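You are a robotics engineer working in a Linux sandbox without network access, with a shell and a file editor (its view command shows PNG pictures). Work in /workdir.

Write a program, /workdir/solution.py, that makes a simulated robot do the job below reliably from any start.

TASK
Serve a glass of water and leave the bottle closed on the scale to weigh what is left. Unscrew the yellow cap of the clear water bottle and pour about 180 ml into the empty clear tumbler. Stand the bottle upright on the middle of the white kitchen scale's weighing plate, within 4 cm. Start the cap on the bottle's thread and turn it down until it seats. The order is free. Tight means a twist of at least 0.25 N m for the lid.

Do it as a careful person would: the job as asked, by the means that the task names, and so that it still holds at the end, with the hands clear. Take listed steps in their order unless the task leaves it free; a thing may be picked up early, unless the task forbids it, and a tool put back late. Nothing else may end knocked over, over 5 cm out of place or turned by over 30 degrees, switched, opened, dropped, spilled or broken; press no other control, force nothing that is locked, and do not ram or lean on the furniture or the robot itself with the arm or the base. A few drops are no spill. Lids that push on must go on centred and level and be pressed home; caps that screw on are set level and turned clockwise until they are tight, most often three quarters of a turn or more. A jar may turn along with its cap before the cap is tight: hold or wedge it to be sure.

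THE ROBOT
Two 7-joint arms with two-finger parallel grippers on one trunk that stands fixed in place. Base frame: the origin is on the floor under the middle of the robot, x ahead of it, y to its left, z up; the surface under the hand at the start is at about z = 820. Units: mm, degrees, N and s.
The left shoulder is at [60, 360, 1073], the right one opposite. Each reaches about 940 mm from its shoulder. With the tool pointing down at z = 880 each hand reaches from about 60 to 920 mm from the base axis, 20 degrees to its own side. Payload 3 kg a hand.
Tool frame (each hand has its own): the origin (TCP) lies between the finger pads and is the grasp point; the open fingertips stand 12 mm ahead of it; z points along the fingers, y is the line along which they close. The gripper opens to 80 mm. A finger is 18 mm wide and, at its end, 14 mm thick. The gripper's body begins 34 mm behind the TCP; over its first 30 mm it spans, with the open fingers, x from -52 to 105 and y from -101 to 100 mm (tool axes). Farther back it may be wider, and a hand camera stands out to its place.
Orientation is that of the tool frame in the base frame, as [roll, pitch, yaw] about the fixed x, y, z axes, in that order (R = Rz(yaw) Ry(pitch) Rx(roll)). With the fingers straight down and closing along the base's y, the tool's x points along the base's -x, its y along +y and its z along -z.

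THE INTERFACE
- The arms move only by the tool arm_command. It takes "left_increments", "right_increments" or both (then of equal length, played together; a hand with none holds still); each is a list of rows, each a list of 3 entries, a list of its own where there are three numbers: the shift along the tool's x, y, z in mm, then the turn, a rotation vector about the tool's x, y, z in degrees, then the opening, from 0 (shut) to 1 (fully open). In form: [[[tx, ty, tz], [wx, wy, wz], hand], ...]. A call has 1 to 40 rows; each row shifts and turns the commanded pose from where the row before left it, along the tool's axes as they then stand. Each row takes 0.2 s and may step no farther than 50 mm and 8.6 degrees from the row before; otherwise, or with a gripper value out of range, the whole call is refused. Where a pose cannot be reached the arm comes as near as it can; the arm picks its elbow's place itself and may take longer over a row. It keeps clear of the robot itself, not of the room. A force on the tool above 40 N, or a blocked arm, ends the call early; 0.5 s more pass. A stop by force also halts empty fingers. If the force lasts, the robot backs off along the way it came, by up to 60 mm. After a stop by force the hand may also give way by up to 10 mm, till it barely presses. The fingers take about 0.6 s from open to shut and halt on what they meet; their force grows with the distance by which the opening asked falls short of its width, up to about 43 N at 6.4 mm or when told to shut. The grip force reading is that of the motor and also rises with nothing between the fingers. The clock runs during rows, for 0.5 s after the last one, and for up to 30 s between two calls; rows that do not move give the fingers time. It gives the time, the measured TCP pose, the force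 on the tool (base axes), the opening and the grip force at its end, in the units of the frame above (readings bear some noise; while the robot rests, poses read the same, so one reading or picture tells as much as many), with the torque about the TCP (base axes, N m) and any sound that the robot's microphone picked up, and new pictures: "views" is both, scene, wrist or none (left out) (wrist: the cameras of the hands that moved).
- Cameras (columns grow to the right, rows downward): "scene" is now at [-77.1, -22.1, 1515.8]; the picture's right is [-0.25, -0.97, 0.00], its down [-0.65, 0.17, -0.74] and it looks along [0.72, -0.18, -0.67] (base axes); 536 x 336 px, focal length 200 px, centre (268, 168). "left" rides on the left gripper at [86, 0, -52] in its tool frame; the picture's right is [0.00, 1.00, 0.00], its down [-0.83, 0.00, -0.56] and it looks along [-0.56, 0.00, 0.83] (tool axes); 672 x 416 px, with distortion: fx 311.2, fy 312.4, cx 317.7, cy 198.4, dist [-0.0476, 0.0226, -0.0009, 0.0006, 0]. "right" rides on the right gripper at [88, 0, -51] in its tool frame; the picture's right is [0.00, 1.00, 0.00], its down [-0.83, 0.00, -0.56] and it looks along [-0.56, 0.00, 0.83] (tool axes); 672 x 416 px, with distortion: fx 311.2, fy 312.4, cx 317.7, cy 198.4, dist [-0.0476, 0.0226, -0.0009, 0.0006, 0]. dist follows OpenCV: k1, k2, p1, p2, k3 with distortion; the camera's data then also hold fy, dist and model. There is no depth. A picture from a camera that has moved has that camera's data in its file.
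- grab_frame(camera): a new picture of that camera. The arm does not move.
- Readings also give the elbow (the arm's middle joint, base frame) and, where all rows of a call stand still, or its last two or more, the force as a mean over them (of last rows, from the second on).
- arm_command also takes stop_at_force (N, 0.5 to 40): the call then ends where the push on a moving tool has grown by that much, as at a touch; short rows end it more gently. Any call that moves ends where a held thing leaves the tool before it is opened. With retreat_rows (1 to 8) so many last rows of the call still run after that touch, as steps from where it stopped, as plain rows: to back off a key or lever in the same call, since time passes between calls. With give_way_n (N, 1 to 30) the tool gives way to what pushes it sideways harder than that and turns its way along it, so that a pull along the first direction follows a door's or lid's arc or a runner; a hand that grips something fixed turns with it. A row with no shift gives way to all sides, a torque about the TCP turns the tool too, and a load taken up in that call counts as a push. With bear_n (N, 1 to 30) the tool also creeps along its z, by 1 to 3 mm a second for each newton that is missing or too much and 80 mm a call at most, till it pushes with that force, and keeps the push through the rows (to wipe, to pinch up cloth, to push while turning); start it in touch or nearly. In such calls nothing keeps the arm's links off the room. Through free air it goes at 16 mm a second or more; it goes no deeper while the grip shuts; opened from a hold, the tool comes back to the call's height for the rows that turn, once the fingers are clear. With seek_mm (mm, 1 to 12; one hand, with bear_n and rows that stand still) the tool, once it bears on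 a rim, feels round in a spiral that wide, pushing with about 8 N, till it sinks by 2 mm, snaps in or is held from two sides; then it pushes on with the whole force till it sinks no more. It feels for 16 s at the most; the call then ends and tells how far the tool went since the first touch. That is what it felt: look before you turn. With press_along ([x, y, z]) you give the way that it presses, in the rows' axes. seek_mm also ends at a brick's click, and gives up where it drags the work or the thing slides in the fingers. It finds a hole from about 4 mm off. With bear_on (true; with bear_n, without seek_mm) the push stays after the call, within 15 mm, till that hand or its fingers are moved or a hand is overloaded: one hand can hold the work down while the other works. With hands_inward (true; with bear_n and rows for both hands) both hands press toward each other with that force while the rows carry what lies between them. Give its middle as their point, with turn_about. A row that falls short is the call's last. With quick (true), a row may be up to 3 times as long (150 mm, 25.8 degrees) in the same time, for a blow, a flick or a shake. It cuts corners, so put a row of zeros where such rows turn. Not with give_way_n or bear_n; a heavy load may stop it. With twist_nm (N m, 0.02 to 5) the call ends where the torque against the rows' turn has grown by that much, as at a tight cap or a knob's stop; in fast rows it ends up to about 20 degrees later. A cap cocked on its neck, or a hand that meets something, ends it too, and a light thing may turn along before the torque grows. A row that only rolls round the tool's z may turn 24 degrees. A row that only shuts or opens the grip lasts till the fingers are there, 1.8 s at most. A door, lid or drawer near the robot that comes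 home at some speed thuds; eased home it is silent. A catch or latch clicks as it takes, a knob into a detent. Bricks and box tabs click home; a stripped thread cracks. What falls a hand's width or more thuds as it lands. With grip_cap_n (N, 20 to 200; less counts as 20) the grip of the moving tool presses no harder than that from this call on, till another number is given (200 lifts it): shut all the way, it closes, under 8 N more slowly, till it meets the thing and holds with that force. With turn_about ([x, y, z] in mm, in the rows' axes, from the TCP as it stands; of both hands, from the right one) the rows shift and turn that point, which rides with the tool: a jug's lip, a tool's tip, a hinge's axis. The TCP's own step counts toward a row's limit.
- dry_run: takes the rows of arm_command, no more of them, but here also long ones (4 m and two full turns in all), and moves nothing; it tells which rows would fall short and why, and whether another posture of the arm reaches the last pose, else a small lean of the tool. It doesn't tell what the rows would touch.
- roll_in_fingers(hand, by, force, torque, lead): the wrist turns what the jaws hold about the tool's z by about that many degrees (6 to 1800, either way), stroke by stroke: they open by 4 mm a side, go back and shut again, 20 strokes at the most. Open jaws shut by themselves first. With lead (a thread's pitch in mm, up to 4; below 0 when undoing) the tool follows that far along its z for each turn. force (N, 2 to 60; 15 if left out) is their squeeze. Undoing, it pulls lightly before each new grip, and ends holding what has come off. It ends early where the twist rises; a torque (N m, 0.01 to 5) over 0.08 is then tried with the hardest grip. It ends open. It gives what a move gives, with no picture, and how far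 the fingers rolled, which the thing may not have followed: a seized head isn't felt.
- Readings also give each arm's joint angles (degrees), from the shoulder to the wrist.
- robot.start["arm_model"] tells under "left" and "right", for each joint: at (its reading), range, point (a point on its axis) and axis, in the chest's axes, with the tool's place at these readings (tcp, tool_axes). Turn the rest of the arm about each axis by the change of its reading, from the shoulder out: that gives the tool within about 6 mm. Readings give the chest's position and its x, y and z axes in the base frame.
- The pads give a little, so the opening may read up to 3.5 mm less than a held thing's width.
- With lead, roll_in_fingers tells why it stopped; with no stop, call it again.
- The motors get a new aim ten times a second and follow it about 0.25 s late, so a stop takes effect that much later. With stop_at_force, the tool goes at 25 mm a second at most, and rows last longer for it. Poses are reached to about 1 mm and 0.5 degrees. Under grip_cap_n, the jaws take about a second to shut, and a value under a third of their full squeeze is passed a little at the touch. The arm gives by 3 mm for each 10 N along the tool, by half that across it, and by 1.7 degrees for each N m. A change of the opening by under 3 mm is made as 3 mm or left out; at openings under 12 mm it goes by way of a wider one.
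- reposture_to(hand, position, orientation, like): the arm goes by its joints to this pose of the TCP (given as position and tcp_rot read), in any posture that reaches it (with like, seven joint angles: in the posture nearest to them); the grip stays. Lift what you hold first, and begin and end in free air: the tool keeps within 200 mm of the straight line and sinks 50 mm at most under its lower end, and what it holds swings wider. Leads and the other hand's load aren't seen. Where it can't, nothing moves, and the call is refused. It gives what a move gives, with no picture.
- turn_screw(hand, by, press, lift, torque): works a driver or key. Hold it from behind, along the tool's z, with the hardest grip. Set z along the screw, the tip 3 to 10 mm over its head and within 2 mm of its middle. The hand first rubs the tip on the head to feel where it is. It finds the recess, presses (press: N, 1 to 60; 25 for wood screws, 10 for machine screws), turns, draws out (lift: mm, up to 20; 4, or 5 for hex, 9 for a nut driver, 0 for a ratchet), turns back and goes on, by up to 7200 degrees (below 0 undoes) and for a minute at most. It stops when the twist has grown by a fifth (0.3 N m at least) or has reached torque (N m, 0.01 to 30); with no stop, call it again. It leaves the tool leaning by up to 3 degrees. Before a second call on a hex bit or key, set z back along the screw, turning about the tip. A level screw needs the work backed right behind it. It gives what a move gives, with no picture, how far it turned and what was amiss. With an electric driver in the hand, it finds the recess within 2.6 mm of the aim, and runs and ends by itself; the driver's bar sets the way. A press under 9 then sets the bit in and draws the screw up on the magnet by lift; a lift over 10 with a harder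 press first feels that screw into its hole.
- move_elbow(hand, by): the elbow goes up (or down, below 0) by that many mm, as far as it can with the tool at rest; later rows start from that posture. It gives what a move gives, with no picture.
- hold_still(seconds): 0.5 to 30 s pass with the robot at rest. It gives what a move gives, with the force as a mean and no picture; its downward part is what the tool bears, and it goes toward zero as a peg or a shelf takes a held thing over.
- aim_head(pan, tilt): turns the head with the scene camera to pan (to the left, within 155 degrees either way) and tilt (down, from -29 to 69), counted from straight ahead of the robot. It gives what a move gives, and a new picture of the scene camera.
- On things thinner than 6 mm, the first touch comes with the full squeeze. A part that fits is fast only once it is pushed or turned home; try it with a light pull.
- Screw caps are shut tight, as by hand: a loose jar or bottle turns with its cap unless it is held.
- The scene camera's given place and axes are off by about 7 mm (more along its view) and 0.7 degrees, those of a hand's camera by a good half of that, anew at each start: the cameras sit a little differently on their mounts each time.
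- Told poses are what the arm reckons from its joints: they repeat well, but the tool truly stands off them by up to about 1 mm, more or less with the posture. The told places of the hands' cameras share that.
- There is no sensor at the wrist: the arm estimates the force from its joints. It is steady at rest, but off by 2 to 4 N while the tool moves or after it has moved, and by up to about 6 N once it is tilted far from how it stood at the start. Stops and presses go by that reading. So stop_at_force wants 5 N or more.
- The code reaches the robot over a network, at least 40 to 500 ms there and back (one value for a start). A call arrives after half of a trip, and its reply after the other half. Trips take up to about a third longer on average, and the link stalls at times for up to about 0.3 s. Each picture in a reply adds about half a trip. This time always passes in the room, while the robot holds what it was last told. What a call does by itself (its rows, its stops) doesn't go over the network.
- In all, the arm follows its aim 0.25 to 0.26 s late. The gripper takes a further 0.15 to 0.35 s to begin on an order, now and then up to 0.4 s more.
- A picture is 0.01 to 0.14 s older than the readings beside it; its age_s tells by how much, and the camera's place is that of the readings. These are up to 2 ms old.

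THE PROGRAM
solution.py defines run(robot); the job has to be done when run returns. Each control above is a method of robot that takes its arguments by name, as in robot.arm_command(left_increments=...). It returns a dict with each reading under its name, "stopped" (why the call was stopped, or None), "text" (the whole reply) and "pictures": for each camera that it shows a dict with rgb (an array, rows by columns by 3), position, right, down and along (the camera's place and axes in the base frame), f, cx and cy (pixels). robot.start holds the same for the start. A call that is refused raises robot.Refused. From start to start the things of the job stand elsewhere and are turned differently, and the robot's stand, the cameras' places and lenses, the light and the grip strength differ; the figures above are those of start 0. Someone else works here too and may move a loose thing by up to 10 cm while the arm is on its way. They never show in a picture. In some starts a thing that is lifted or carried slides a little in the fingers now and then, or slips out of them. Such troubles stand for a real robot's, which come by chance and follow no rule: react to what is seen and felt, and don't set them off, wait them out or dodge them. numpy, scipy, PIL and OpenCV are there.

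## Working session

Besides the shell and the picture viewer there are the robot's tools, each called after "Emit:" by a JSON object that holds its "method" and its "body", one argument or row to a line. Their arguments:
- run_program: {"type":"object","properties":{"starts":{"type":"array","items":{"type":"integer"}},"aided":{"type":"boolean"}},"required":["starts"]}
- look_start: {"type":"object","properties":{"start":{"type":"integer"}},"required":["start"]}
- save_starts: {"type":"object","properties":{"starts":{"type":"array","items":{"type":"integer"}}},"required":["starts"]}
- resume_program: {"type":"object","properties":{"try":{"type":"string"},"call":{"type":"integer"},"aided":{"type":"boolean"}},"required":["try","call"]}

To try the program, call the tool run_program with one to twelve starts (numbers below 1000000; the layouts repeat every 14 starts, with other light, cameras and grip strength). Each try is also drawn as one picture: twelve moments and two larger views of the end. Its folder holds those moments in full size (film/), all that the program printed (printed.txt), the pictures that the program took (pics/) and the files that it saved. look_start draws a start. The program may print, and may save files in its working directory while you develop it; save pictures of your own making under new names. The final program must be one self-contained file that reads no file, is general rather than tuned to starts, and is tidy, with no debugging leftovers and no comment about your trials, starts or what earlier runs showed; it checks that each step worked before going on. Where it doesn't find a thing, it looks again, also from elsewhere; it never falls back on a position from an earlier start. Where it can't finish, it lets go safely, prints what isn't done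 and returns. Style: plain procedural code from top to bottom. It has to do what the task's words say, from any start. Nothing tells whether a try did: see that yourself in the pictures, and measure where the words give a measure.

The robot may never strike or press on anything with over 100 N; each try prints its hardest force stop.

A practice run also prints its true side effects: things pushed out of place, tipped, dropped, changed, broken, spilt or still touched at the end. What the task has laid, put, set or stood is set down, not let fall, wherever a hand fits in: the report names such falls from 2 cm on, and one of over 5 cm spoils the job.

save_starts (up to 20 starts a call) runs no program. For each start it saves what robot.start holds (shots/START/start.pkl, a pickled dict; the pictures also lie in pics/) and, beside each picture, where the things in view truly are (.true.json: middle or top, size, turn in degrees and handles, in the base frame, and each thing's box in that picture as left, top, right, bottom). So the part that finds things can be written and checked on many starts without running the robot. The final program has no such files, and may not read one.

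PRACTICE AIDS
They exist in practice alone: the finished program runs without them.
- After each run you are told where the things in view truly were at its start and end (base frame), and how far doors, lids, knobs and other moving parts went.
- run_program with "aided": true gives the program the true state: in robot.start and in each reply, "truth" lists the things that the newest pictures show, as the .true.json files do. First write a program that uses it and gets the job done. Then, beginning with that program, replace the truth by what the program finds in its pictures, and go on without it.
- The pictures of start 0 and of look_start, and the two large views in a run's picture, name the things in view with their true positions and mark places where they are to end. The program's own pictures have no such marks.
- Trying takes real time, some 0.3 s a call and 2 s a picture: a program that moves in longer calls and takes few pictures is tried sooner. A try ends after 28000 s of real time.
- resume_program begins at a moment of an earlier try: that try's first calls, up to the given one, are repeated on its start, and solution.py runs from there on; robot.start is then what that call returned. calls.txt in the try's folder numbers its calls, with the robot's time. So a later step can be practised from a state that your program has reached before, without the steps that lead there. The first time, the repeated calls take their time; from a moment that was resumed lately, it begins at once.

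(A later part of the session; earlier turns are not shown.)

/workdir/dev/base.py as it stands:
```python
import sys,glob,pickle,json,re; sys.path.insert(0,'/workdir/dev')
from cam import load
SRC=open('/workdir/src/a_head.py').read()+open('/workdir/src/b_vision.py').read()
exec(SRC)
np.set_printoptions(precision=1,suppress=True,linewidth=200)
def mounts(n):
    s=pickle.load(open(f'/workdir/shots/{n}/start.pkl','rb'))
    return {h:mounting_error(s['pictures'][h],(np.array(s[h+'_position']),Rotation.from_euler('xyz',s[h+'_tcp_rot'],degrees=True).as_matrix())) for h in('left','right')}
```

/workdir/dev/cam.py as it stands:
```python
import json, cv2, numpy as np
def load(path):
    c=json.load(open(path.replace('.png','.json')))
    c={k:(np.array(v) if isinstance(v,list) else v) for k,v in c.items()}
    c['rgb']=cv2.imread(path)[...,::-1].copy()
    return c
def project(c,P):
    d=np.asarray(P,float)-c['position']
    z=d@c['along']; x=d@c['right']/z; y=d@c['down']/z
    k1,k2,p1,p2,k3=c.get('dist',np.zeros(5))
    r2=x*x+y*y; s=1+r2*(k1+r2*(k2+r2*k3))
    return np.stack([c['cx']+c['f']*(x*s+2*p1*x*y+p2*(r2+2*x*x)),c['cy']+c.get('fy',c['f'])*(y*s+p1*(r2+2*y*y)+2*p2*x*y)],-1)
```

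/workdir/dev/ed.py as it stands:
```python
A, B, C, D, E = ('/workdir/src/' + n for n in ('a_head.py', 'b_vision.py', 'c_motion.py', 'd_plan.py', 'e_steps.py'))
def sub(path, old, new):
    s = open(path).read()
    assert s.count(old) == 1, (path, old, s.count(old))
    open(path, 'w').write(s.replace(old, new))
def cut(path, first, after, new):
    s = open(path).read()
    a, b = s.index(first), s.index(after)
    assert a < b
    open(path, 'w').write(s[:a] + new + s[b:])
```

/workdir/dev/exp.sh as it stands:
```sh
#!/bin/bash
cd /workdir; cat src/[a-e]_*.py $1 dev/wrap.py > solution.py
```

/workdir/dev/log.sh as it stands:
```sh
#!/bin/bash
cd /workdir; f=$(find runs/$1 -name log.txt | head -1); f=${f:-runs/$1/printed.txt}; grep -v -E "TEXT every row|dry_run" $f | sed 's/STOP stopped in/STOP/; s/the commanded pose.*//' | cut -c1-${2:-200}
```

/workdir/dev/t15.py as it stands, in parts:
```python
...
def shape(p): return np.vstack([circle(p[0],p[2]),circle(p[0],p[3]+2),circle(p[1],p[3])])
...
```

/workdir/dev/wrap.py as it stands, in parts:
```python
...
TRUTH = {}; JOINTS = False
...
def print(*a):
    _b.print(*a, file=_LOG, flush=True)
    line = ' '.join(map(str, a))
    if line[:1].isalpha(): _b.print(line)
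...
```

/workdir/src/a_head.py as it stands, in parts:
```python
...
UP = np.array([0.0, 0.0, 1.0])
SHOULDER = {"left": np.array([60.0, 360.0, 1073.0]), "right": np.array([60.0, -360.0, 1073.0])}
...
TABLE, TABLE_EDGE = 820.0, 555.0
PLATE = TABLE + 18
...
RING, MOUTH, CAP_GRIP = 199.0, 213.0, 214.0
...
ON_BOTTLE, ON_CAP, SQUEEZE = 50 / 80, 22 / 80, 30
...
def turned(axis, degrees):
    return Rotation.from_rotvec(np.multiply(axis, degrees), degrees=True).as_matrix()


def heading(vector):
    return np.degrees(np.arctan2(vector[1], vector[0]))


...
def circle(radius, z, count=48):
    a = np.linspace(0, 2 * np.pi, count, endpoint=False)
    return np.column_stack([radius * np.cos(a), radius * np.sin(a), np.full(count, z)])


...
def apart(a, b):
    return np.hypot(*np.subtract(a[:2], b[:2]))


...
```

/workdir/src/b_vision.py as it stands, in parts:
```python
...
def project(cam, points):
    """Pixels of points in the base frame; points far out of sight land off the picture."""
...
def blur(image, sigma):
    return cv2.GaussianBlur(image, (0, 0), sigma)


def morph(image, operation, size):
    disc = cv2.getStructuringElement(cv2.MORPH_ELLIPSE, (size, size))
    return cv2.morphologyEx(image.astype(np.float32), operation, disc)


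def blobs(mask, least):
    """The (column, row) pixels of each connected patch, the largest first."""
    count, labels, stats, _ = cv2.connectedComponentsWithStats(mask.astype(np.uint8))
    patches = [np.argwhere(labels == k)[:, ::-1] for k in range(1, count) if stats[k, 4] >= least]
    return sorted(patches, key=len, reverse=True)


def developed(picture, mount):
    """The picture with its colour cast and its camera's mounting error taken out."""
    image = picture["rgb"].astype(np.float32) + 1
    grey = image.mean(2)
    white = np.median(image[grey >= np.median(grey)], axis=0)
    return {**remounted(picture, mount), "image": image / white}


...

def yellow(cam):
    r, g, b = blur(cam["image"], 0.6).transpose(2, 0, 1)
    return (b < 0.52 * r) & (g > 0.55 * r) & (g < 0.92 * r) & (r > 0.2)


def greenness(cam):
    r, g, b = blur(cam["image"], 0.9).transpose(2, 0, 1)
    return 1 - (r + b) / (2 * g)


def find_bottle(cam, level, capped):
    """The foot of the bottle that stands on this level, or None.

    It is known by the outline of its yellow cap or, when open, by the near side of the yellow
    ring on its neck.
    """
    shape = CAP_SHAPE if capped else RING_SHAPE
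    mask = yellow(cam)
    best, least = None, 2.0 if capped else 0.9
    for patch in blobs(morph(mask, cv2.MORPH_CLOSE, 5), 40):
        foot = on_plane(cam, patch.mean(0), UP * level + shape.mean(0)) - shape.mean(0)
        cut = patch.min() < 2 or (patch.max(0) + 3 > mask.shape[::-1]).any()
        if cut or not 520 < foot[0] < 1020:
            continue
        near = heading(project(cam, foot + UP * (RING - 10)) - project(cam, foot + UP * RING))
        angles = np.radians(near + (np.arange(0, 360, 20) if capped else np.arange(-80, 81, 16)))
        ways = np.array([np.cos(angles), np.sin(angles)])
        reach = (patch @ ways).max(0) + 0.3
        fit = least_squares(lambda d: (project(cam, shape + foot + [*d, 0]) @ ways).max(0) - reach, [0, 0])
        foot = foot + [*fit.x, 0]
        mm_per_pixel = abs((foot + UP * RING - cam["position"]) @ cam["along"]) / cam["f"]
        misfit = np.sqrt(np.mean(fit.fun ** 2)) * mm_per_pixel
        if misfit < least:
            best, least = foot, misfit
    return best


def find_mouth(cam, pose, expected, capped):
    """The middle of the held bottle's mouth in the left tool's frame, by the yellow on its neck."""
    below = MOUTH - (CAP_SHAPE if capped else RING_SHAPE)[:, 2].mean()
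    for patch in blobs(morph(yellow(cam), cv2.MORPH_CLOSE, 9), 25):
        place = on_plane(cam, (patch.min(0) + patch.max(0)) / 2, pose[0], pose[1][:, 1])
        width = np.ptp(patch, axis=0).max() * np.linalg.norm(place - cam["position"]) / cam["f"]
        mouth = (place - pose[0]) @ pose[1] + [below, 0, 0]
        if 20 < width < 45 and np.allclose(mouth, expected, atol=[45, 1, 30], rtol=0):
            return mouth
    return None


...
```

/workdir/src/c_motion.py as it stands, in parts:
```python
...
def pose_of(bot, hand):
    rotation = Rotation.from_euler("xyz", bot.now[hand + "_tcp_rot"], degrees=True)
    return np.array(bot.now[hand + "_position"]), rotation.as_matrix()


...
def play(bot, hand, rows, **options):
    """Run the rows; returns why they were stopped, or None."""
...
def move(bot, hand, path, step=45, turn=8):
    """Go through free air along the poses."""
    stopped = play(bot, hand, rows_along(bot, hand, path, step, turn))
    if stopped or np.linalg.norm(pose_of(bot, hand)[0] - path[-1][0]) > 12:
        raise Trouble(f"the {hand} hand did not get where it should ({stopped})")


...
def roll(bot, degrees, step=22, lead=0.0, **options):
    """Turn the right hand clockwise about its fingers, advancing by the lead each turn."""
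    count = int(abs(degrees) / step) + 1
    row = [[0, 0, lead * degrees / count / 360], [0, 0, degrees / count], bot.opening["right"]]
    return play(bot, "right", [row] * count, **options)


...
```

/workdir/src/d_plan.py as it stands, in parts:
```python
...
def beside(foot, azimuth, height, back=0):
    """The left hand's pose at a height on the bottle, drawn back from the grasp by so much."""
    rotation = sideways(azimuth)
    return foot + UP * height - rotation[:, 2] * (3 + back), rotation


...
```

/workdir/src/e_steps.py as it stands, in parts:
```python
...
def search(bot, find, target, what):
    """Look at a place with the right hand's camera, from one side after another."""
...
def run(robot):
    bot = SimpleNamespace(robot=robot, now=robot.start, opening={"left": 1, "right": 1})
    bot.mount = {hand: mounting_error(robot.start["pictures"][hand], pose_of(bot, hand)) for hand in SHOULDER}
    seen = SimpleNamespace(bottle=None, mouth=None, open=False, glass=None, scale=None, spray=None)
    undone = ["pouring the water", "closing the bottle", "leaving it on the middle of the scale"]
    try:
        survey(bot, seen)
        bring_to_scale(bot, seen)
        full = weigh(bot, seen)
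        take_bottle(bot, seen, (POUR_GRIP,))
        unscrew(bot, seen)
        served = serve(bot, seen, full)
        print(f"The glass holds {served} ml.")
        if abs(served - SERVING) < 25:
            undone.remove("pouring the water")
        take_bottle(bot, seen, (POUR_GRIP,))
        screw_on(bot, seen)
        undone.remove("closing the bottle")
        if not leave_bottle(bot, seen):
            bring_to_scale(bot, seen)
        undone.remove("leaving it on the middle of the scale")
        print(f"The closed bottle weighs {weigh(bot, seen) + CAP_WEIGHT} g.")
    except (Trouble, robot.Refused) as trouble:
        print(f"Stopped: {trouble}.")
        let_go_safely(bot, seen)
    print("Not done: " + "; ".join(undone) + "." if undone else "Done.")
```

```bash
cd /workdir; cat > dev/t30.py <<'EOF'
import sys; sys.path.insert(0,'/workdir/dev')
from base import *
import os
def runmount(d):
    log = open(d+'/printed.txt').read()
    return None
ims=[]
for s in (102,106,107,108,112):
    d=f'/workdir/runs/017_start{s}'
    fs=sorted(glob.glob(d+'/pics/*_right.png'))[-5:]
    for f in fs[:2]:
        cam=developed(load(f),np.zeros(6))
        foot=np.array([747,-180,838.])
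        c=project(cam,foot+UP*RING).astype(int)
        m=yellow(cam)
        crop=cam['image'][c[1]-35:c[1]+35,c[0]-45:c[0]+45]
        mm=m[c[1]-35:c[1]+35,c[0]-45:c[0]+45]
        a=np.clip(crop*200,0,255).astype(np.uint8)[...,::-1]
        b=a.copy(); b[mm]=(255,0,0)
        ims.append(cv2.resize(np.vstack([a,b]),None,fx=2.2,fy=2.2,interpolation=cv2.INTER_NEAREST))
        print(s,f[-14:],m.sum(),mm.sum(),find_bottle(cam,PLATE,False))
cv2.imwrite('/tmp/m.png',np.hstack(ims))
EOF
python3 dev/t30.py; dev/log.sh 017_start102 170 | grep -A22 "stop_at_force" | tail -24
```

```text
102 /129_right.png 9038 26 None
102 /132_right.png 9033 14 None
106 /107_right.png 7748 41 [661.5 -68.9 838. ]
106 /110_right.png 7810 43 None
107 /109_right.png 7825 43 [667.6 -61.6 838. ]
107 /113_right.png 7889 31 None
108 /111_right.png 7604 41 None
108 /114_right.png 7660 35 None
112 /116_right.png 7569 13 [665.5 -65.2 838. ]
112 /119_right.png 7657 17 [618.6 -49.3 838. ]
--
 86 arm L 21 {'stop_at_force': 5} t128.8 w600 p[746.1 -178.3 935.3] e[96.2 -89.8 73.6] F[-0.3 1.4 -5.3] M[-0.03 -0.35 0.08] g[60.1 30.4] q7 -36.9
      STOP row 20 (left hand): the force on the tool changed by as much as was asked; 
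      TRUE water bottle [747.0, -178.0, 945.0] -51.0 0
 87 arm L 1 {'grip_cap_n': 30} t130.2 w603 p[746.2 -178.3 935.5] e[92.1 -89.7 77.8] F[0.1 2.2 -4.0] M[-0.09 -0.41 0.06] g[80.1 30.4] q7 -36.8
      TRUE water bottle [751.0, -170.0, 945.0] -46.0 0
 88 arm L 2  t131.3 w606 p[721.5 -172.9 935.5] e[81.1 -89.7 88.7] F[-0.4 2.7 -2.2] M[0.03 -0.33 -0.1] g[80.1 30.4] q7 -34.2
      TRUE water bottle [749.0, -170.0, 944.0] -40.0 0
 90 arm R 3  t133.6 w610 p[685.2 -350.5 1240.5] e[-180.0 19.2 -110.3] F[0.0 0.1 0.3] M[-0.04 0.05 0.02] g[80.1 30.4] q7 -76.7
      TRUE lid [686.0, -349.0, 1237.0] 122.0 19
 91 grab_frame R  
   SEEN bottle None
 93 arm R 3  t136.3 w616 p[620.0 -331.7 1243.2] e[-179.9 21.1 -130.1] F[1.0 -0.6 0.1] M[0.1 0.03 0.03] g[80.1 30.4] q7 -56.6
      TRUE lid [621.0, -331.0, 1240.0] 103.0 21
 94 grab_frame R  
      TRUE lid [621.0, -330.0, 1240.0] 103.0 21
   SEEN bottle None
      TRUE lid [621.0, -331.0, 1240.0] 103.0 21
 96 arm R 3  t138.3 w621 p[592.0 -269.1 1240.7] e[-179.8 19.0 -150.4] F[0.8 0.9 -0.3] M[-0.09 0.1 0.03] g[80.1 30.4] q7 -26.4
      TRUE lid [593.0, -268.0, 1237.0] 82.0 19
 97 grab_frame R  
      TRUE lid [594.0, -268.0, 1238.0] 82.0 19
   SEEN bottle None
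 99 arm R 5  t140.6 w626 p[588.0 -455.2 1258.0] e[179.5 29.7 -121.1] F[1.0 2.1 1.7] M[-0.31 0.09 -0.09] g[80.1 30.4] q7 -82.3
```

View /tmp/m.png

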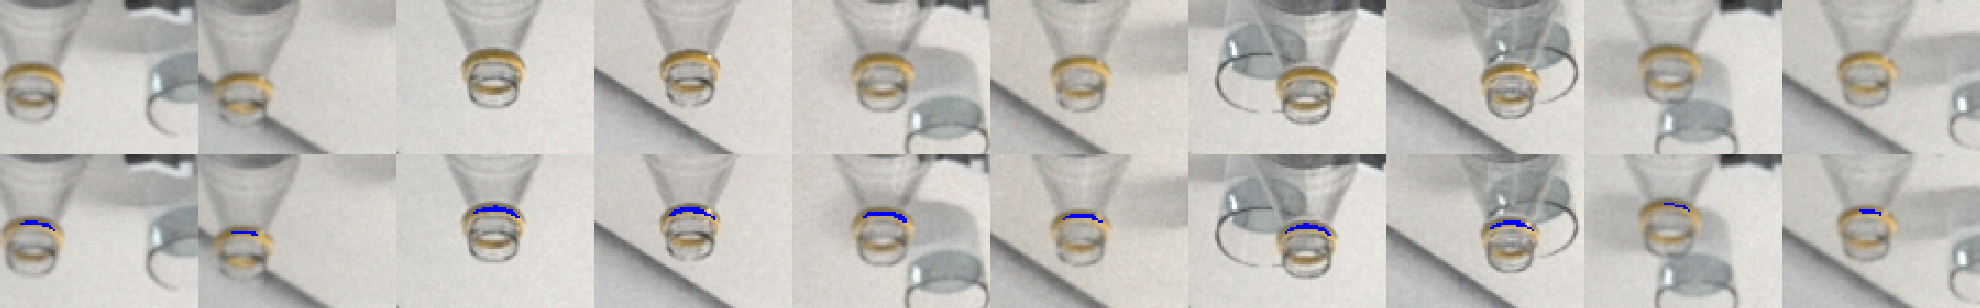

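```bash
cd /workdir; dev/log.sh 017_start102 170 | grep -v "TEXT right hand would" | tail -22 | grep -v "TRUE lid"; echo; dev/log.sh 017_start102 170 | grep -v "TEXT right hand would" | grep -E "TRUE water|^ *[0-9]+ arm L" | awk '{$1=$1};1' | cut -c1-110 | sed -n '1,200p' | grep -n "" | tail -32
```

```text
109 arm R 3  t151.4 w655 p[618.5 -331.8 1243.4] e[179.8 21.1 -130.5] F[1.4 0.5 -0.4] M[-0.06 0.16 -0.06] g[79.6 30.4] q7 -55.7
110 grab_frame R  
   SEEN bottle None
112 arm R 3  t153.7 w660 p[592.5 -269.8 1240.6] e[-179.9 19.1 -150.4] F[0.6 -0.9 1.3] M[0.01 -0.04 0.04] g[79.6 30.4] q7 -25.3
113 grab_frame R  
   SEEN bottle None
115 arm R 5  t156.0 w665 p[588.7 -454.5 1258.5] e[-179.9 29.7 -120.1] F[0.1 1.2 1.2] M[-0.2 0.08 -0.11] g[79.6 30.4] q7 -82.3
116 grab_frame R  
   SEEN bottle None
118 arm R 6  t158.4 w670 p[460.4 -255.7 1255.1] e[-180.0 27.9 -165.2] F[2.0 -0.4 -0.8] M[0.05 0.12 0.16] g[79.6 30.4] q7 -12.2
119 grab_frame R  
   SEEN bottle None
Stopped: the bottle is not to be seen.
Could not let go: there is no free place for the cap.
Not done: pouring the water; closing the bottle; leaving it on the middle of the scale.

39:65 arm L 12 t88.4 w172 p[706.5 155.4 1047.7] e[-139.8 -90.0 -28.6] F[0.7 2.8 -7.8] M[0.11 -0.49 -0.15] g[60.3 
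40:TRUE water bottle [708.0, 156.0, 1057.0] -26.0 0
41:TRUE water bottle [707.0, 156.0, 1058.0] -26.0 0
42:TRUE water bottle [708.0, 157.0, 1057.0] -26.0 0
43:TRUE water bottle [708.0, 156.0, 1057.0] -26.0 0
44:72 arm L 13 t97.3 w196 p[708.9 151.1 963.4] e[-90.1 -35.2 -78.1] F[0.8 2.4 -7.2] M[0.04 -0.27 0.04] g[60.6 30.
45:TRUE water bottle [712.0, 144.0, 969.0] -13.0 55
46:TRUE water bottle [712.0, 145.0, 969.0] -13.0 55
47:75 arm L 8 t100.2 w219 p[708.8 151.7 964.8] e[-90.1 -16.0 -78.2] F[1.3 3.1 -6.7] M[-0.02 -0.38 -0.25] g[60.6 3
48:TRUE water bottle [712.0, 144.0, 968.0] -1.0 74
49:76 arm L 40 t108.9 w431 p[708.5 151.9 965.0] e[-90.0 -3.0 -78.2] F[0.8 4.5 -5.4] M[0.08 -0.18 -0.32] g[60.6 30
50:TRUE water bottle [712.0, 143.0, 966.0] 9.0 87
51:77 arm L 9 t111.4 w502 p[708.5 151.9 965.0] e[-90.0 -3.0 -78.2] F[0.8 4.5 -5.1] M[0.08 -0.16 -0.32] g[60.3 30.
52:78 arm L 20 t116.1 w562 p[709.0 151.0 1051.7] e[-121.4 -89.5 -46.9] F[1.2 3.1 -5.9] M[0.12 -0.36 -0.16] g[60.3
53:TRUE water bottle [710.0, 152.0, 1061.0] -26.0 0
54:82 arm L 10 t122.0 w582 p[747.3 -179.0 1052.4] e[-73.2 -89.8 -116.8] F[-0.2 3.3 -6.4] M[-0.19 -0.5 -0.27] g[60
55:TRUE water bottle [749.0, -179.0, 1062.0] -48.0 0
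56:TRUE water bottle [748.0, -179.0, 1062.0] -48.0 0
57:85 arm L 3 t124.2 w588 p[745.6 -180.1 985.9] e[67.3 -89.7 102.6] F[0.2 2.1 -5.7] M[-0.15 -0.26 -0.1] g[60.3 30
58:TRUE water bottle [747.0, -180.0, 996.0] -48.0 1
59:86 arm L 21 {'stop_at_force': 5} t128.8 w600 p[746.1 -178.3 935.3] e[96.2 -89.8 73.6] F[-0.3 1.4 -5.3] M[-0.03
60:TRUE water bottle [747.0, -178.0, 945.0] -51.0 0
61:87 arm L 1 {'grip_cap_n': 30} t130.2 w603 p[746.2 -178.3 935.5] e[92.1 -89.7 77.8] F[0.1 2.2 -4.0] M[-0.09 -0.
62:TRUE water bottle [751.0, -170.0, 945.0] -46.0 0
63:88 arm L 2 t131.3 w606 p[721.5 -172.9 935.5] e[81.1 -89.7 88.7] F[-0.4 2.7 -2.2] M[0.03 -0.33 -0.1] g[80.1 30.
64:TRUE water bottle [749.0, -170.0, 944.0] -40.0 0
65:101 arm L 1 {'grip_cap_n': 30} t143.0 w634 p[721.6 -173.6 935.0] e[59.5 -89.7 110.4] F[0.4 1.7 -3.4] M[-0.11 -
66:TRUE water bottle [760.0, -182.0, 944.0] -10.0 0
67:102 arm L 4 t145.1 w643 p[745.8 -178.5 934.9] e[59.7 -89.7 110.2] F[0.0 1.9 -3.9] M[-0.03 -0.28 -0.1] g[49.4 3
68:TRUE water bottle [778.0, -183.0, 944.0] -6.0 0
69:103 arm L 1 {'grip_cap_n': 30} t146.4 w646 p[745.8 -178.5 935.0] e[59.5 -89.7 110.4] F[0.1 2.0 -3.9] M[-0.04 -
70:104 arm L 2 t147.6 w648 p[721.7 -173.8 935.1] e[58.7 -89.7 111.1] F[-0.1 2.7 -4.3] M[-0.07 -0.49 -0.23] g[79.6
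```

Emit:
{"method": "save_starts", "body": {
  "starts": [100,101,102,103,104,105,106,107,108,109,110,111,112]
}}

```text
shots/100: start.pkl, pics/000_scene.true.json, pics/000_right.true.json, pics/000_left.true.json
shots/101: start.pkl, pics/000_scene.true.json, pics/000_right.true.json, pics/000_left.true.json
shots/102: start.pkl, pics/000_scene.true.json, pics/000_right.true.json, pics/000_left.true.json
shots/103: start.pkl, pics/000_scene.true.json, pics/000_right.true.json, pics/000_left.true.json
shots/104: start.pkl, pics/000_scene.true.json, pics/000_right.true.json, pics/000_left.true.json
shots/105: start.pkl, pics/000_scene.true.json, pics/000_right.true.json, pics/000_left.true.json
shots/106: start.pkl, pics/000_scene.true.json, pics/000_right.true.json, pics/000_left.true.json
shots/107: start.pkl, pics/000_scene.true.json, pics/000_right.true.json, pics/000_left.true.json
shots/108: start.pkl, pics/000_scene.true.json, pics/000_right.true.json, pics/000_left.true.json
shots/109: start.pkl, pics/000_scene.true.json, pics/000_right.true.json, pics/000_left.true.json
shots/110: start.pkl, pics/000_scene.true.json, pics/000_right.true.json, pics/000_left.true.json
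shots/111: start.pkl, pics/000_scene.true.json, pics/000_right.true.json, pics/000_left.true.json
shots/112: start.pkl, pics/000_scene.true.json, pics/000_right.true.json, pics/000_left.true.json
```

```bash
cd /workdir; cat dev/cam.py | head -20; cat > dev/data.py <<'EOF'
from base import *
import os
def records(d):
    """One record per picture that a run took."""
    s=int(d.rstrip('/').split('start')[1])
    f=d+'/log.txt' if os.path.exists(d+'/log.txt') else d+'/printed.txt'
    lines=open(f).read().split('\n')
    mt=next((eval(l[8:]) for l in lines if l.startswith('   MOUNT')),None)
    mt={h:np.array(m) for h,m in mt.items()} if mt else mounts(s)
    pics=[p for p in sorted(glob.glob(d+'/pics/*.png')) if '/000_' not in p]
    T={};P={};out=[];k=0;pend=None
    for l in lines:
        m=re.match(r'\s+TRUE ([a-z ]+) (\[.*\]) (\S+) (\S+)',l)
        if m:
            T[m[1]]=(np.array(eval(m[2])),eval(m[3]),eval(m[4]))
            if pend is not None: pend['T']=dict(T)
            continue
        m=re.match(r'\s*(\d+) (\w+) ([LR]) .*',l)
        if m:
            pend=None
            h='left' if m[3]=='L' else 'right'
            q=re.search(r' p\[(.*?)\] e\[(.*?)\].* g\[(.*?)\]',l)
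            if q:
                P[h]=(np.array(q[1].split(),float),Rotation.from_euler('xyz',np.array(q[2].split(),float),degrees=True).as_matrix()); P['g']=np.array(q[3].split(),float)
            if m[2]=='grab_frame':
                pend=dict(n=int(m[1]),hand=h,file=pics[k],T=dict(T),P=dict(P),mount=mt[h],start=s,after=[]); out.append(pend); k+=1
        elif pend is not None: pend['after'].append(l.strip())
    return out
def cam_of(r): return developed(load(r['file']),r['mount'])
EOF
cd dev; python3 - <<'EOF'
from ed import *
sub(E, '''    seen = SimpleNamespace(bottle=None''', '''    print("   MOUNT", {h: m.round(2).tolist() for h, m in bot.mount.items()})  # debug
    seen = SimpleNamespace(bottle=None''')
EOF
```

```text
import json, cv2, numpy as np
def load(path):
    c=json.load(open(path.replace('.png','.json')))
    c={k:(np.array(v) if isinstance(v,list) else v) for k,v in c.items()}
    c['rgb']=cv2.imread(path)[...,::-1].copy()
    return c
def project(c,P):
    d=np.asarray(P,float)-c['position']
    z=d@c['along']; x=d@c['right']/z; y=d@c['down']/z
    k1,k2,p1,p2,k3=c.get('dist',np.zeros(5))
    r2=x*x+y*y; s=1+r2*(k1+r2*(k2+r2*k3))
    return np.stack([c['cx']+c['f']*(x*s+2*p1*x*y+p2*(r2+2*x*x)),c['cy']+c.get('fy',c['f'])*(y*s+p1*(r2+2*y*y)+2*p2*x*y)],-1)
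```

```bash
cd /workdir/dev; cat > t31.py <<'EOF'
from data import *
import collections
R=[r for d in sorted(glob.glob('/workdir/runs/017_*')) for r in records(d)]
S=[]
for r in R:
    b,_,tilt=r['T']['water bottle']; lid=r['T']['lid'][0]
    if tilt>2 or min(abs(b[2]-926),abs(b[2]-944.5))>2: continue
    capped=np.linalg.norm(lid-b-[0,0,104])<8
    level=PLATE if b[2]>935 else TABLE
    cam=cam_of(r); foot=np.array([*b[:2],level])
    px=project(cam,foot+UP*(208 if capped else 199))
    if not(25<px[0]<647 and 25<px[1]<390): continue
    S.append((r,cam,foot,capped,np.linalg.norm(foot+UP*RING-cam['position'])))
pickle.dump(S,open('/tmp/S.pkl','wb'))
print(len(R),len(S))
EOF
python3 t31.py; cat > t32.py <<'EOF'
from data import *
import collections
S=pickle.load(open('/tmp/S.pkl','rb'))
def ev(tag,show=False):
    out=collections.defaultdict(list)
    for r,cam,foot,capped,dist in S:
        f=find_bottle(cam,foot[2],capped)
        e=np.nan if f is None else apart(f,foot)
        out[r['hand'],'cap' if capped else 'ring','near' if dist<200 else 'far'].append(e)
        if show and not e<9: print('  ',r['file'][14:],capped,round(dist),f,foot,project(cam,foot+UP*RING))
    print(tag)
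    for k,v in sorted(out.items()):
        v=np.array(v); g=v[v<20]
        print('  ',k,len(v),'miss',np.isnan(v).sum(),'wrong',(v>=20).sum(),'err med %.1f max %.1f'%(np.median(g),g.max()))
if __name__=='__main__':
    ev('old')
    import data, base
    def y2(cam):
        r, g, b = blur(cam["image"], 0.6).transpose(2, 0, 1)
        tint = (1 - b / r) * ((g > 0.55 * r) & (g < 0.94 * r) & (r > 0.2))
        peak = morph(tint, cv2.MORPH_DILATE, 21)
        return (tint > K * peak) & (peak > PK)
    base.yellow=y2
    for K,PK in((0.6,0.42),(0.5,0.42)):
        ev((K,PK),K==0.6)
EOF
python3 t32.py
```

```text
352 271
old
   ('left', 'cap', 'far') 46 miss 0 wrong 0 err med 6.4 max 15.4
   ('left', 'cap', 'near') 48 miss 0 wrong 0 err med 3.4 max 9.2
   ('left', 'ring', 'far') 15 miss 0 wrong 0 err med 5.8 max 13.1
   ('left', 'ring', 'near') 15 miss 0 wrong 0 err med 3.9 max 6.2
   ('right', 'cap', 'far') 29 miss 0 wrong 0 err med 2.2 max 4.6
   ('right', 'cap', 'near') 24 miss 0 wrong 0 err med 1.3 max 2.9
   ('right', 'ring', 'far') 43 miss 22 wrong 14 err med 1.9 max 3.2
   ('right', 'ring', 'near') 51 miss 0 wrong 0 err med 1.1 max 3.2
   017_start101/pics/041_left.png True 244 [ 739.5 -181.2  838. ] [ 753. -181.  838.] [308.4  55.2]
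   017_start101/pics/042_left.png True 244 [ 739.4 -181.8  838. ] [ 753. -181.  838.] [308.9  55.3]
   017_start101/pics/123_left.png False 243 [ 737.9 -185.4  838. ] [ 747. -184.  838.] [311.5  55.8]
   017_start101/pics/167_left.png True 243 [ 733.  -192.5  838. ] [ 745. -193.  838.] [312.1  55.9]
   017_start101/pics/168_left.png True 243 [ 733.  -192.8  838. ] [ 745. -193.  838.] [311.9  55.7]
   017_start102/pics/139_right.png False 479 [ 606.9 -116.4  838. ] [ 778. -183.  838.] [296.3 191.2]
   017_start105/pics/043_left.png True 234 [ 739.8 -173.6  838. ] [ 749. -179.  838.] [324.7  52.4]
   017_start105/pics/174_left.png True 235 [ 739.8 -170.7  838. ] [ 748. -176.  838.] [324.2  52.3]
   017_start108/pics/039_left.png True 247 [ 751.  -188.6  838. ] [ 742. -188.  838.] [312.2  60.1]
   017_start108/pics/040_left.png True 247 [ 752.  -188.8  838. ] [ 742. -188.  838.] [312.5  60. ]
   017_start111/pics/040_left.png True 232 [ 737.9 -229.1  838. ] [ 753. -232.  838.] [316.4  47.6]
   017_start111/pics/041_left.png True 232 [ 738.1 -229.2  838. ] [ 753. -232.  838.] [316.4  47.6]
   017_start111/pics/119_left.png False 233 [ 739.1 -230.5  838. ] [ 752. -233.  838.] [318.4  47.4]
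   017_start111/pics/120_left.png False 233 [ 739.5 -230.6  838. ] [ 752. -233.  838.] [318.2  47.6]
   017_start112/pics/126_right.png False 480 [ 608.1 -108.7  838. ] [ 750. -183.  838.] [312.7 188.1]
(0.6, 0.42)
   ('left', 'cap', 'far') 46 miss 0 wrong 0 err med 6.5 max 15.3
   ('left', 'cap', 'near') 48 miss 0 wrong 0 err med 3.4 max 9.0
   ('left', 'ring', 'far') 15 miss 0 wrong 0 err med 5.4 max 13.1
   ('left', 'ring', 'near') 15 miss 0 wrong 0 err med 3.9 max 6.0
   ('right', 'cap', 'far') 29 miss 0 wrong 0 err med 2.2 max 4.9
   ('right', 'cap', 'near') 24 miss 0 wrong 0 err med 1.3 max 2.9
   ('right', 'ring', 'far') 43 miss 0 wrong 2 err med 2.6 max 8.3
   ('right', 'ring', 'near') 51 miss 0 wrong 0 err med 1.0 max 3.1
(0.5, 0.42)
   ('left', 'cap', 'far') 46 miss 0 wrong 0 err med 6.4 max 16.8
   ('left', 'cap', 'near') 48 miss 0 wrong 0 err med 3.4 max 9.3
   ('left', 'ring', 'far') 15 miss 0 wrong 0 err med 6.2 max 14.6
   ('left', 'ring', 'near') 15 miss 0 wrong 0 err med 4.2 max 6.6
   ('right', 'cap', 'far') 29 miss 0 wrong 0 err med 2.1 max 4.2
   ('right', 'cap', 'near') 24 miss 0 wrong 0 err med 1.2 max 2.8
   ('right', 'ring', 'far') 43 miss 2 wrong 0 err med 3.0 max 9.6
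   ('right', 'ring', 'near') 51 miss 0 wrong 0 err med 1.0 max 2.9
```

```bash
cd /workdir/dev; cat > t33.py <<'EOF'
from data import *
S=pickle.load(open('/tmp/S.pkl','rb'))
def y2(cam):
    r, g, b = blur(cam["image"], 0.6).transpose(2, 0, 1)
    tint = (1 - b / r) * ((g > 0.55 * r) & (g < 0.94 * r) & (r > 0.2))
    peak = morph(tint, cv2.MORPH_DILATE, 21)
    return (tint > 0.6 * peak) & (peak > 0.42)
ims=[]
for r,cam,foot,capped,dist in S:
    if any(k in r['file'] for k in('102/pics/139','112/pics/126','106/pics/107','107/pics/109')):
        a=np.clip(cam['image']*200,0,255).astype(np.uint8)[...,::-1].copy(); a[y2(cam)]=(255,0,0)
        for p in([606.9,-116.4,838],[661.5,-68.9,838]):
            cv2.circle(a,tuple(project(cam,np.array(p)+UP*RING).astype(int).tolist()),18,(0,0,255),1)
        ims.append(a)
cv2.imwrite('/tmp/m.png',np.vstack([np.hstack(ims[:2]),np.hstack(ims[2:4])]))
EOF
python3 t33.py
```

```text
(no output)
```

View /tmp/m.png

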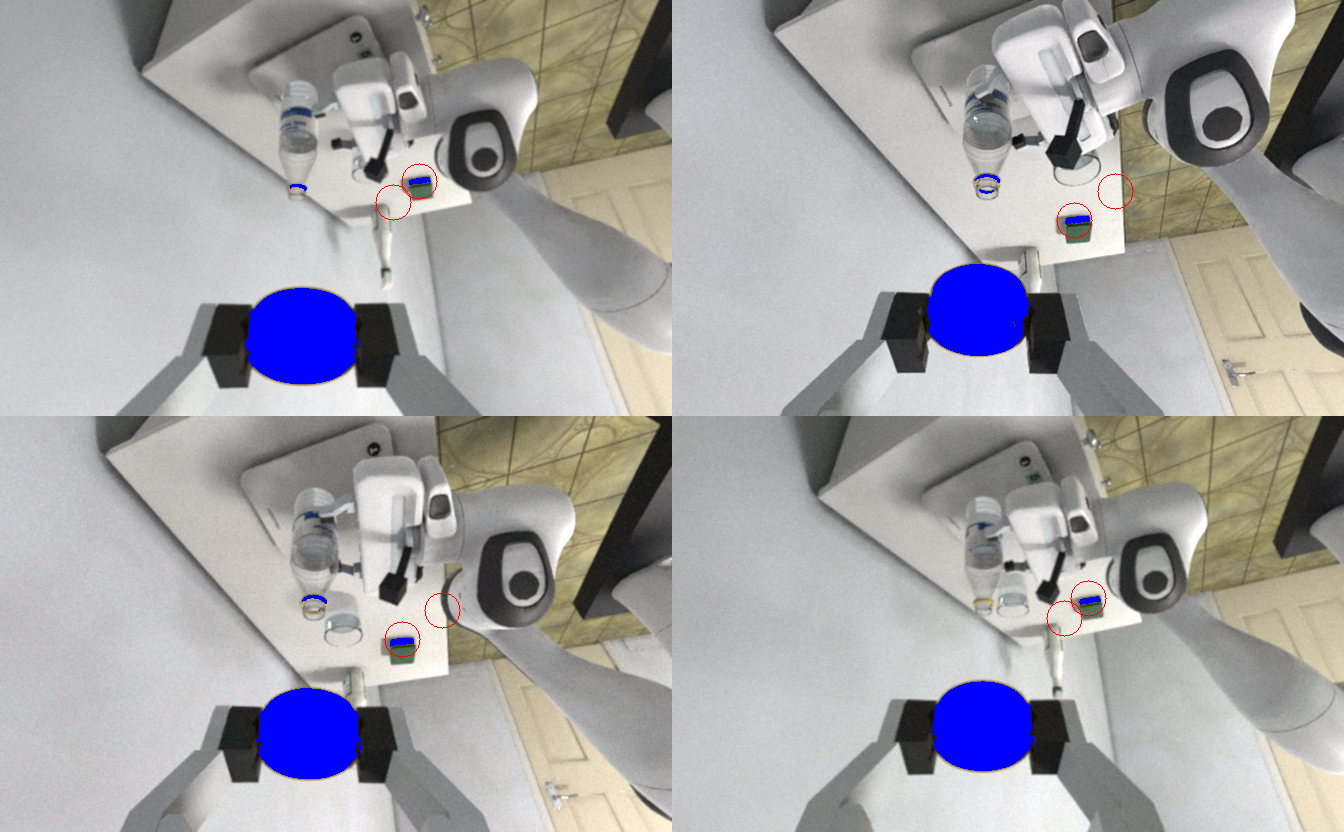

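```bash
cd /workdir/dev; python3 - <<'EOF'
from ed import *
cut(B, "def yellow(cam):", "def greenness(cam):", '''def yellow_patches(cam):
    """The yellow things in a picture, but for the sponge, which is known by its green top."""
    r, g, b = blur(cam["image"], 0.6).transpose(2, 0, 1)
    tint = (1 - b / r) * ((g > 0.55 * r) & (g < 0.94 * r) & (r > 0.2))
    peak = morph(tint, cv2.MORPH_DILATE, 21)
    by_green = morph(morph(g > 1.25 * r, cv2.MORPH_OPEN, 3) * (g > 1.15 * b), cv2.MORPH_DILATE, 9)
    patches = blobs(morph((tint > 0.6 * peak) & (peak > 0.42), cv2.MORPH_CLOSE, 5), 30)
    return [patch for patch in patches if by_green[patch[:, 1], patch[:, 0]].mean() < 0.08]


''')
sub(B, '''    mask = yellow(cam)
    best, least''', '''    best, least''')
sub(B, "for patch in blobs(morph(mask, cv2.MORPH_CLOSE, 5), 40):", "for patch in yellow_patches(cam):")
sub(B, "(patch.max(0) + 3 > mask.shape[::-1]).any()", '(patch.max(0) + 3 > cam["image"].shape[1::-1]).any()')
sub(B, "for patch in blobs(morph(yellow(cam), cv2.MORPH_CLOSE, 9), 25):", "for patch in yellow_patches(cam):")
EOF
python3 -c "
from t32 import *
ev('new',False)
# the mouth in the hand
for d in sorted(glob.glob('/workdir/runs/017_*')):
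    o=[]
    for r in records(d):
        if any('neck [' in a and 'bottle' in a for a in r['after']):
            b=r['T']['water bottle'][0]; lid=r['T']['lid'][0]; capped=np.linalg.norm(lid-b-[0,0,104])<8
            p,R=r['P']['left']; true=(b+UP*(MOUTH-106.5)-p)@R
            m=find_mouth(cam_of(r),(p,R),np.array([98 if capped else 118,0,3]),capped)
            o.append(None if m is None else (m-true)[[0,2]].round(1).tolist())
    print(d[-3:],o)
"; ls t*.py | tr '\n' ' '
```

```text
new
   ('left', 'cap', 'far') 46 miss 0 wrong 0 err med 6.5 max 15.3
   ('left', 'cap', 'near') 48 miss 0 wrong 0 err med 3.4 max 9.0
   ('left', 'ring', 'far') 15 miss 0 wrong 0 err med 5.4 max 13.1
   ('left', 'ring', 'near') 15 miss 0 wrong 0 err med 3.9 max 6.0
   ('right', 'cap', 'far') 29 miss 0 wrong 0 err med 2.2 max 4.9
   ('right', 'cap', 'near') 24 miss 0 wrong 0 err med 1.3 max 2.9
   ('right', 'ring', 'far') 43 miss 2 wrong 0 err med 2.6 max 8.3
   ('right', 'ring', 'near') 51 miss 0 wrong 0 err med 1.0 max 3.1
101 [[-2.8, 0.4], [-3.7, -0.4], [-2.9, 2.0]]
102 [[-2.9, 0.5], [-4.5, -0.9], [-3.9, -0.1]]
103 [[-1.3, -1.8], [-2.8, -1.5], [-2.7, -2.4]]
104 [[-1.4, 0.8], [-3.2, -0.0], [-2.8, 0.4]]
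105 [[-1.9, -0.0], [-1.3, -0.3], [-0.8, -1.5]]
106 [[-5.5, -1.7], [-5.0, -0.9]]
107 [[-2.7, 0.8], [-3.5, 2.0]]
108 [[-1.2, -0.2], [-3.3, 0.4], [-1.5, 0.3]]
109 [[-1.0, 0.4], [-2.7, -0.1], [-2.9, 1.8]]
110 [[-3.2, -2.4], [-3.1, -2.2]]
111 [[-0.4, -1.5], [-2.5, -0.6], [-0.8, -0.5]]
112 [[-2.7, 2.3], [-2.2, -0.5], [-2.8, 2.2]]
t1.py t10.py t11.py t12.py t13.py t14.py t15.py t16.py t17.py t18.py t19.py t2.py t20.py t21.py t3.py t30.py t31.py t32.py t33.py t4.py t5.py t6.py t7.py t8.py t9.py 
```

```bash
cd /workdir; cat > dev/x1.py <<'EOF'

def run(robot):
    bot = SimpleNamespace(robot=robot, now=robot.start, opening={"left": ON_BOTTLE, "right": 0.6})
    bot.mount = {h: np.zeros(6) for h in SHOULDER}
    B = lambda: np.array(TRUTH['water bottle'][0])
    p, R = pose_of(bot, "left")
    az = heading(R[:, 2])
    rng = np.random.default_rng(2)
    bot.opening["left"] = 1
    play(bot, "left", [[[0, 0, 0], [0, 0, 0], 1]])
    res = {}
    for k in range(40):
        for cap, mode in ((200, "fast"), (200, "staged"), (30, "fast"), (22, "fast")):
            foot = np.array([*B()[:2], PLATE]) + [*rng.normal(0, 1, 2), 0]
            a = az + rng.uniform(-10, 10)
            move(bot, "left", [beside(foot, a, 95)])
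            bot.opening["left"] = ON_BOTTLE
            play(bot, "left", [[[0, 0, 0], [0, 0, 0], ON_BOTTLE]], grip_cap_n=cap)
            c = np.array([747, -180, PLATE])
            p = beside(c, a, 100)
            move(bot, "left", [(p[0], p[1] @ turned(UP, 3)), (p[0], p[1] @ turned(UP, -3)), beside(c, a, 93)], step=8)
            w = bot.now["left_gripper_width"]
            bot.opening["left"] = 1
            play(bot, "left", [[[0, 0, 0], [0, 0, 0], o / 80] for o in ((80,) if mode == "fast" else (63, 67, 71, 80))])
            p, R = pose_of(bot, "left")
            res.setdefault((cap, mode), []).append(round(abs((B() - p) @ R[:, 1])))
    for k, v in res.items(): print("REL", k, sum(x > 4 for x in v), "".join(str(min(x, 9)) for x in v))
EOF
dev/exp.sh dev/x1.py
```

```text
(no output)
```

Emit:
{"method": "resume_program", "body": {
  "try": "013_start100",
  "call": 124,
  "aided": true
}}

```text
start 100: the program ran to its end; ended at 979 s after 641 calls; force stops 0; side effects: none; picture: runs/020_start100/film.png
truly, at the start (base frame, mm): water bottle middle [756.0, 176.0, 926.0], turned 115.0 degrees; tumbler middle [798.0, 52.0, 866.0], turned 144.0 degrees; kitchen scale pan top [747.0, -180.0, 838.0], turned -90.0 degrees; lid middle [756.0, 176.0, 1030.0], turned 115.0 degrees; kitchen scale tare button middle [643.0, -235.0, 839.0], slid to -0.0 (shut 0.0, open 2.0); sponge middle [679.0, 320.0, 836.0]; kitchen scale middle [729.0, -180.0, 829.0], turned -90.0 degrees
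truly, at the end (base frame, mm): water bottle middle [747.0, -180.0, 944.0], turned 118.0 degrees; tumbler middle [798.0, 52.0, 866.0], turned 144.0 degrees; kitchen scale middle [729.0, -180.0, 829.0], turned -90.0 degrees; lid middle [747.0, -180.0, 1048.0], turned 149.0 degrees; kitchen scale tare button middle [643.0, -235.0, 839.0], slid to -0.0 (shut 0.0, open 2.0); top chest drawer middle [718.0, 100.0, 696.0], slid to 0.0 (shut 0.0, open 343.0)
truly, parts that move: kitchen scale tare button slides from 0 (shut) to 2 (open) mm: -0 at the start, -0 to -0 on the way, -0 at the end; top chest drawer slides from 0 (shut) to 343 (open) mm: 0 at the start, 0 to 0 on the way, 0 at the end
REL (200, 'fast') 3 8101101001028100100011110201090001121001
REL (200, 'staged') 1 0000101101101000001111090110200101200010
REL (30, 'fast') 0 0121011120012111111100010210011021001101
REL (22, 'fast') 1 1100100011020110001003001011100105011110
```

```bash
cd /workdir; cat > dev/x1.py <<'EOF'

def run(robot):
    bot = SimpleNamespace(robot=robot, now=robot.start, opening={"left": ON_BOTTLE, "right": ON_CAP})
    def rel(tag):
        print("REL", tag, "yaw %.1f" % bot.now["right_tcp_rot"][2], "Mz R", bot.now["right_ft_torque"][2], "L", bot.now["left_ft_torque"][2], "lid-bottle", (TRUTH['lid'][1] - TRUTH['water bottle'][1] + 180) % 360 - 180, "bottle", TRUTH['water bottle'][1], TRUTH['lid'][0][2] - TRUTH['water bottle'][0][2], bot.now.get("sound") or "")
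    rel("start")
    for k in range(8):
        roll(bot, -5); rel("back")
    for k in range(26):
        roll(bot, 4); rel("on")
        if bot.now["right_ft_torque"][2] > 1.0: break
EOF
dev/exp.sh dev/x1.py
```

```text
(no output)
```

Emit:
{"method": "resume_program", "body": {
  "try": "017_start104",
  "call": 135,
  "aided": true
}}

```text
start 104: the program ran to its end; ended at 260 s after 34 calls; force stops 0; side effects: water is still touched; picture: runs/021_start104/film.png
truly, at the start (base frame, mm): water bottle middle [654.0, 185.0, 926.0], turned -79.0 degrees; tumbler middle [786.0, 119.0, 866.0], turned 108.0 degrees; kitchen scale pan top [747.0, -180.0, 838.0], turned -90.0 degrees; lid middle [654.0, 185.0, 1030.0], turned -79.0 degrees; spray bottle trigger middle [868.0, 471.0, 1045.0], turned to -0.0 degrees (shut 0.0, open 20.0); kitchen scale tare button middle [643.0, -235.0, 839.0], slid to -0.0 (shut 0.0, open 2.0); sponge middle [679.0, 320.0, 836.0]; kitchen scale middle [729.0, -180.0, 829.0], turned -90.0 degrees; spray bottle middle [849.0, 440.0, 955.0], turned -120.0 degrees
truly, at the end (base frame, mm): water bottle middle [749.0, -175.0, 947.0], turned -116.0 degrees; tumbler middle [786.0, 119.0, 866.0], turned 108.0 degrees; kitchen scale pan top [747.0, -180.0, 838.0], turned -90.0 degrees; lid middle [731.0, -173.0, 1049.0], turned -66.0 degrees; kitchen scale middle [729.0, -180.0, 829.0], turned -90.0 degrees; kitchen scale tare button middle [643.0, -235.0, 839.0], slid to -0.0 (shut 0.0, open 2.0); top chest drawer middle [718.0, 100.0, 696.0], slid to 0.0 (shut 0.0, open 343.0)
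truly, parts that move: spray bottle trigger turns from 0 (shut) to 20 (open) degrees: -0 at the start, -0 to -0 on the way, -0 at the end; kitchen scale tare button slides from 0 (shut) to 2 (open) mm: -0 at the start, -0 to -0 on the way, -0 at the end; top chest drawer slides from 0 (shut) to 343 (open) mm: 0 at the start, 0 to 0 on the way, 0 at the end; second chest drawer slides from 0 (shut) to 343 (open) mm: 0 at the start, 0 to 0 on the way, 0 at the end
0 104.0 
REL back yaw -117.7 Mz R -0.41 L 0.09 lid-bottle 59.0 bottle -115.0 103.0 
REL back yaw -112.7 Mz R -0.23 L -0.01 lid-bottle 64.0 bottle -115.0 103.0 
REL back yaw -107.5 Mz R -0.22 L -0.16 lid-bottle 70.0 bottle -116.0 103.0 
REL back yaw -102.1 Mz R -0.08 L -0.26 lid-bottle 76.0 bottle -116.0 104.0 
REL back yaw -97.0 Mz R -0.05 L -0.28 lid-bottle 81.0 bottle -116.0 103.0 
REL back yaw -92.4 Mz R -0.08 L -0.3 lid-bottle 85.0 bottle -116.0 104.0 
REL back yaw -87.0 Mz R 0.0 L -0.31 lid-bottle 91.0 bottle -116.0 104.0 
REL back yaw -82.2 Mz R -0.03 L -0.36 lid-bottle 96.0 bottle -116.0 104.0 
REL on yaw -86.1 Mz R 0.06 L -0.37 lid-bottle 92.0 bottle -116.0 103.0 
REL on yaw -90.1 Mz R 0.04 L -0.43 lid-bottle 88.0 bottle -116.0 104.0 
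REL on yaw -94.0 Mz R -0.01 L -0.41 lid-bottle 84.0 bottle -116.0 103.0 
REL on yaw -98.3 Mz R 0.02 L -0.43 lid-bottle 79.0 bottle -116.0 103.0 
REL on yaw -102.0 Mz R 0.07 L -0.39 lid-bottle 76.0 bottle -116.0 104.0 
REL on yaw -105.9 Mz R 0.25 L -0.43 lid-bottle 72.0 bottle -116.0 104.0 
REL on yaw -109.7 Mz R 0.31 L -0.55 lid-bottle 69.0 bottle -117.0 104.0 
REL on yaw -113.6 Mz R 0.37 L -0.55 lid-bottle 65.0 bottle -117.0 103.0 
REL on yaw -117.6 Mz R 0.37 L -0.66 lid-bottle 61.0 bottle -117.0 104.0 
REL on yaw -121.2 Mz R 0.45 L -0.74 lid-bottle 58.0 bottle -117.0 104.0 
REL on yaw -125.5 Mz R 0.33 L -0.8 lid-bottle 53.0 bottle -117.0 103.0 
REL on yaw -128.9 Mz R 0.66 L -1.09 lid-bottle 50.0 bottle -117.0 104.0 
REL on yaw -132.9 Mz R 0.62 L -1.03 lid-bottle 50.0 bottle -117.0 103.0 
REL on yaw -137.3 Mz R 0.54 L -0.86 lid-bottle 50.0 bottle -117.0 103.0 
REL on yaw -141.3 Mz R 0.43 L -0.77 lid-bottle 51.0 bottle -117.0 103.0 
REL on yaw -144.8 Mz R 0.66 L -1.1 lid-bottle 51.0 bottle -118.0 103.0 
REL on yaw -148.6 Mz R 0.75 L -1.18 lid-bottle 51.0 bottle -118.0 103.0 
REL on yaw -152.7 Mz R 0.75 L -1.19 lid-bottle 50.0 bottle -118.0 103.0 
REL on yaw -157.5 Mz R 0.41 L -0.81 lid-bottle 51.0 bottle -118.0 103.0 
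REL on yaw -161.5 Mz R 0.48 L -0.97 lid-bottle 51.0 bottle -118.0 103.0 
REL on yaw -165.0 Mz R 0.73 L -1.12 lid-bottle 50.0 bottle -118.0 103.0 
REL on yaw -169.1 Mz R 0.81 L -1.11 lid-bottle 50.0 bottle -118.0 103.0 
REL on yaw -174.0 Mz R 0.2 L -0.64 lid-bottle 51.0 bottle -117.0 103.0 
REL on yaw -177.7 Mz R 0.28 L -0.66 lid-bottle 51.0 bottle -117.0 103.0 
REL on yaw 177.6 Mz R 0.01 L -0.37 lid-bottle 50.0 bottle -116.0 102.0 
REL on yaw 174.4 Mz R -0.05 L -0.35 lid-bottle 50.0 bottle -116.0 102.0
```

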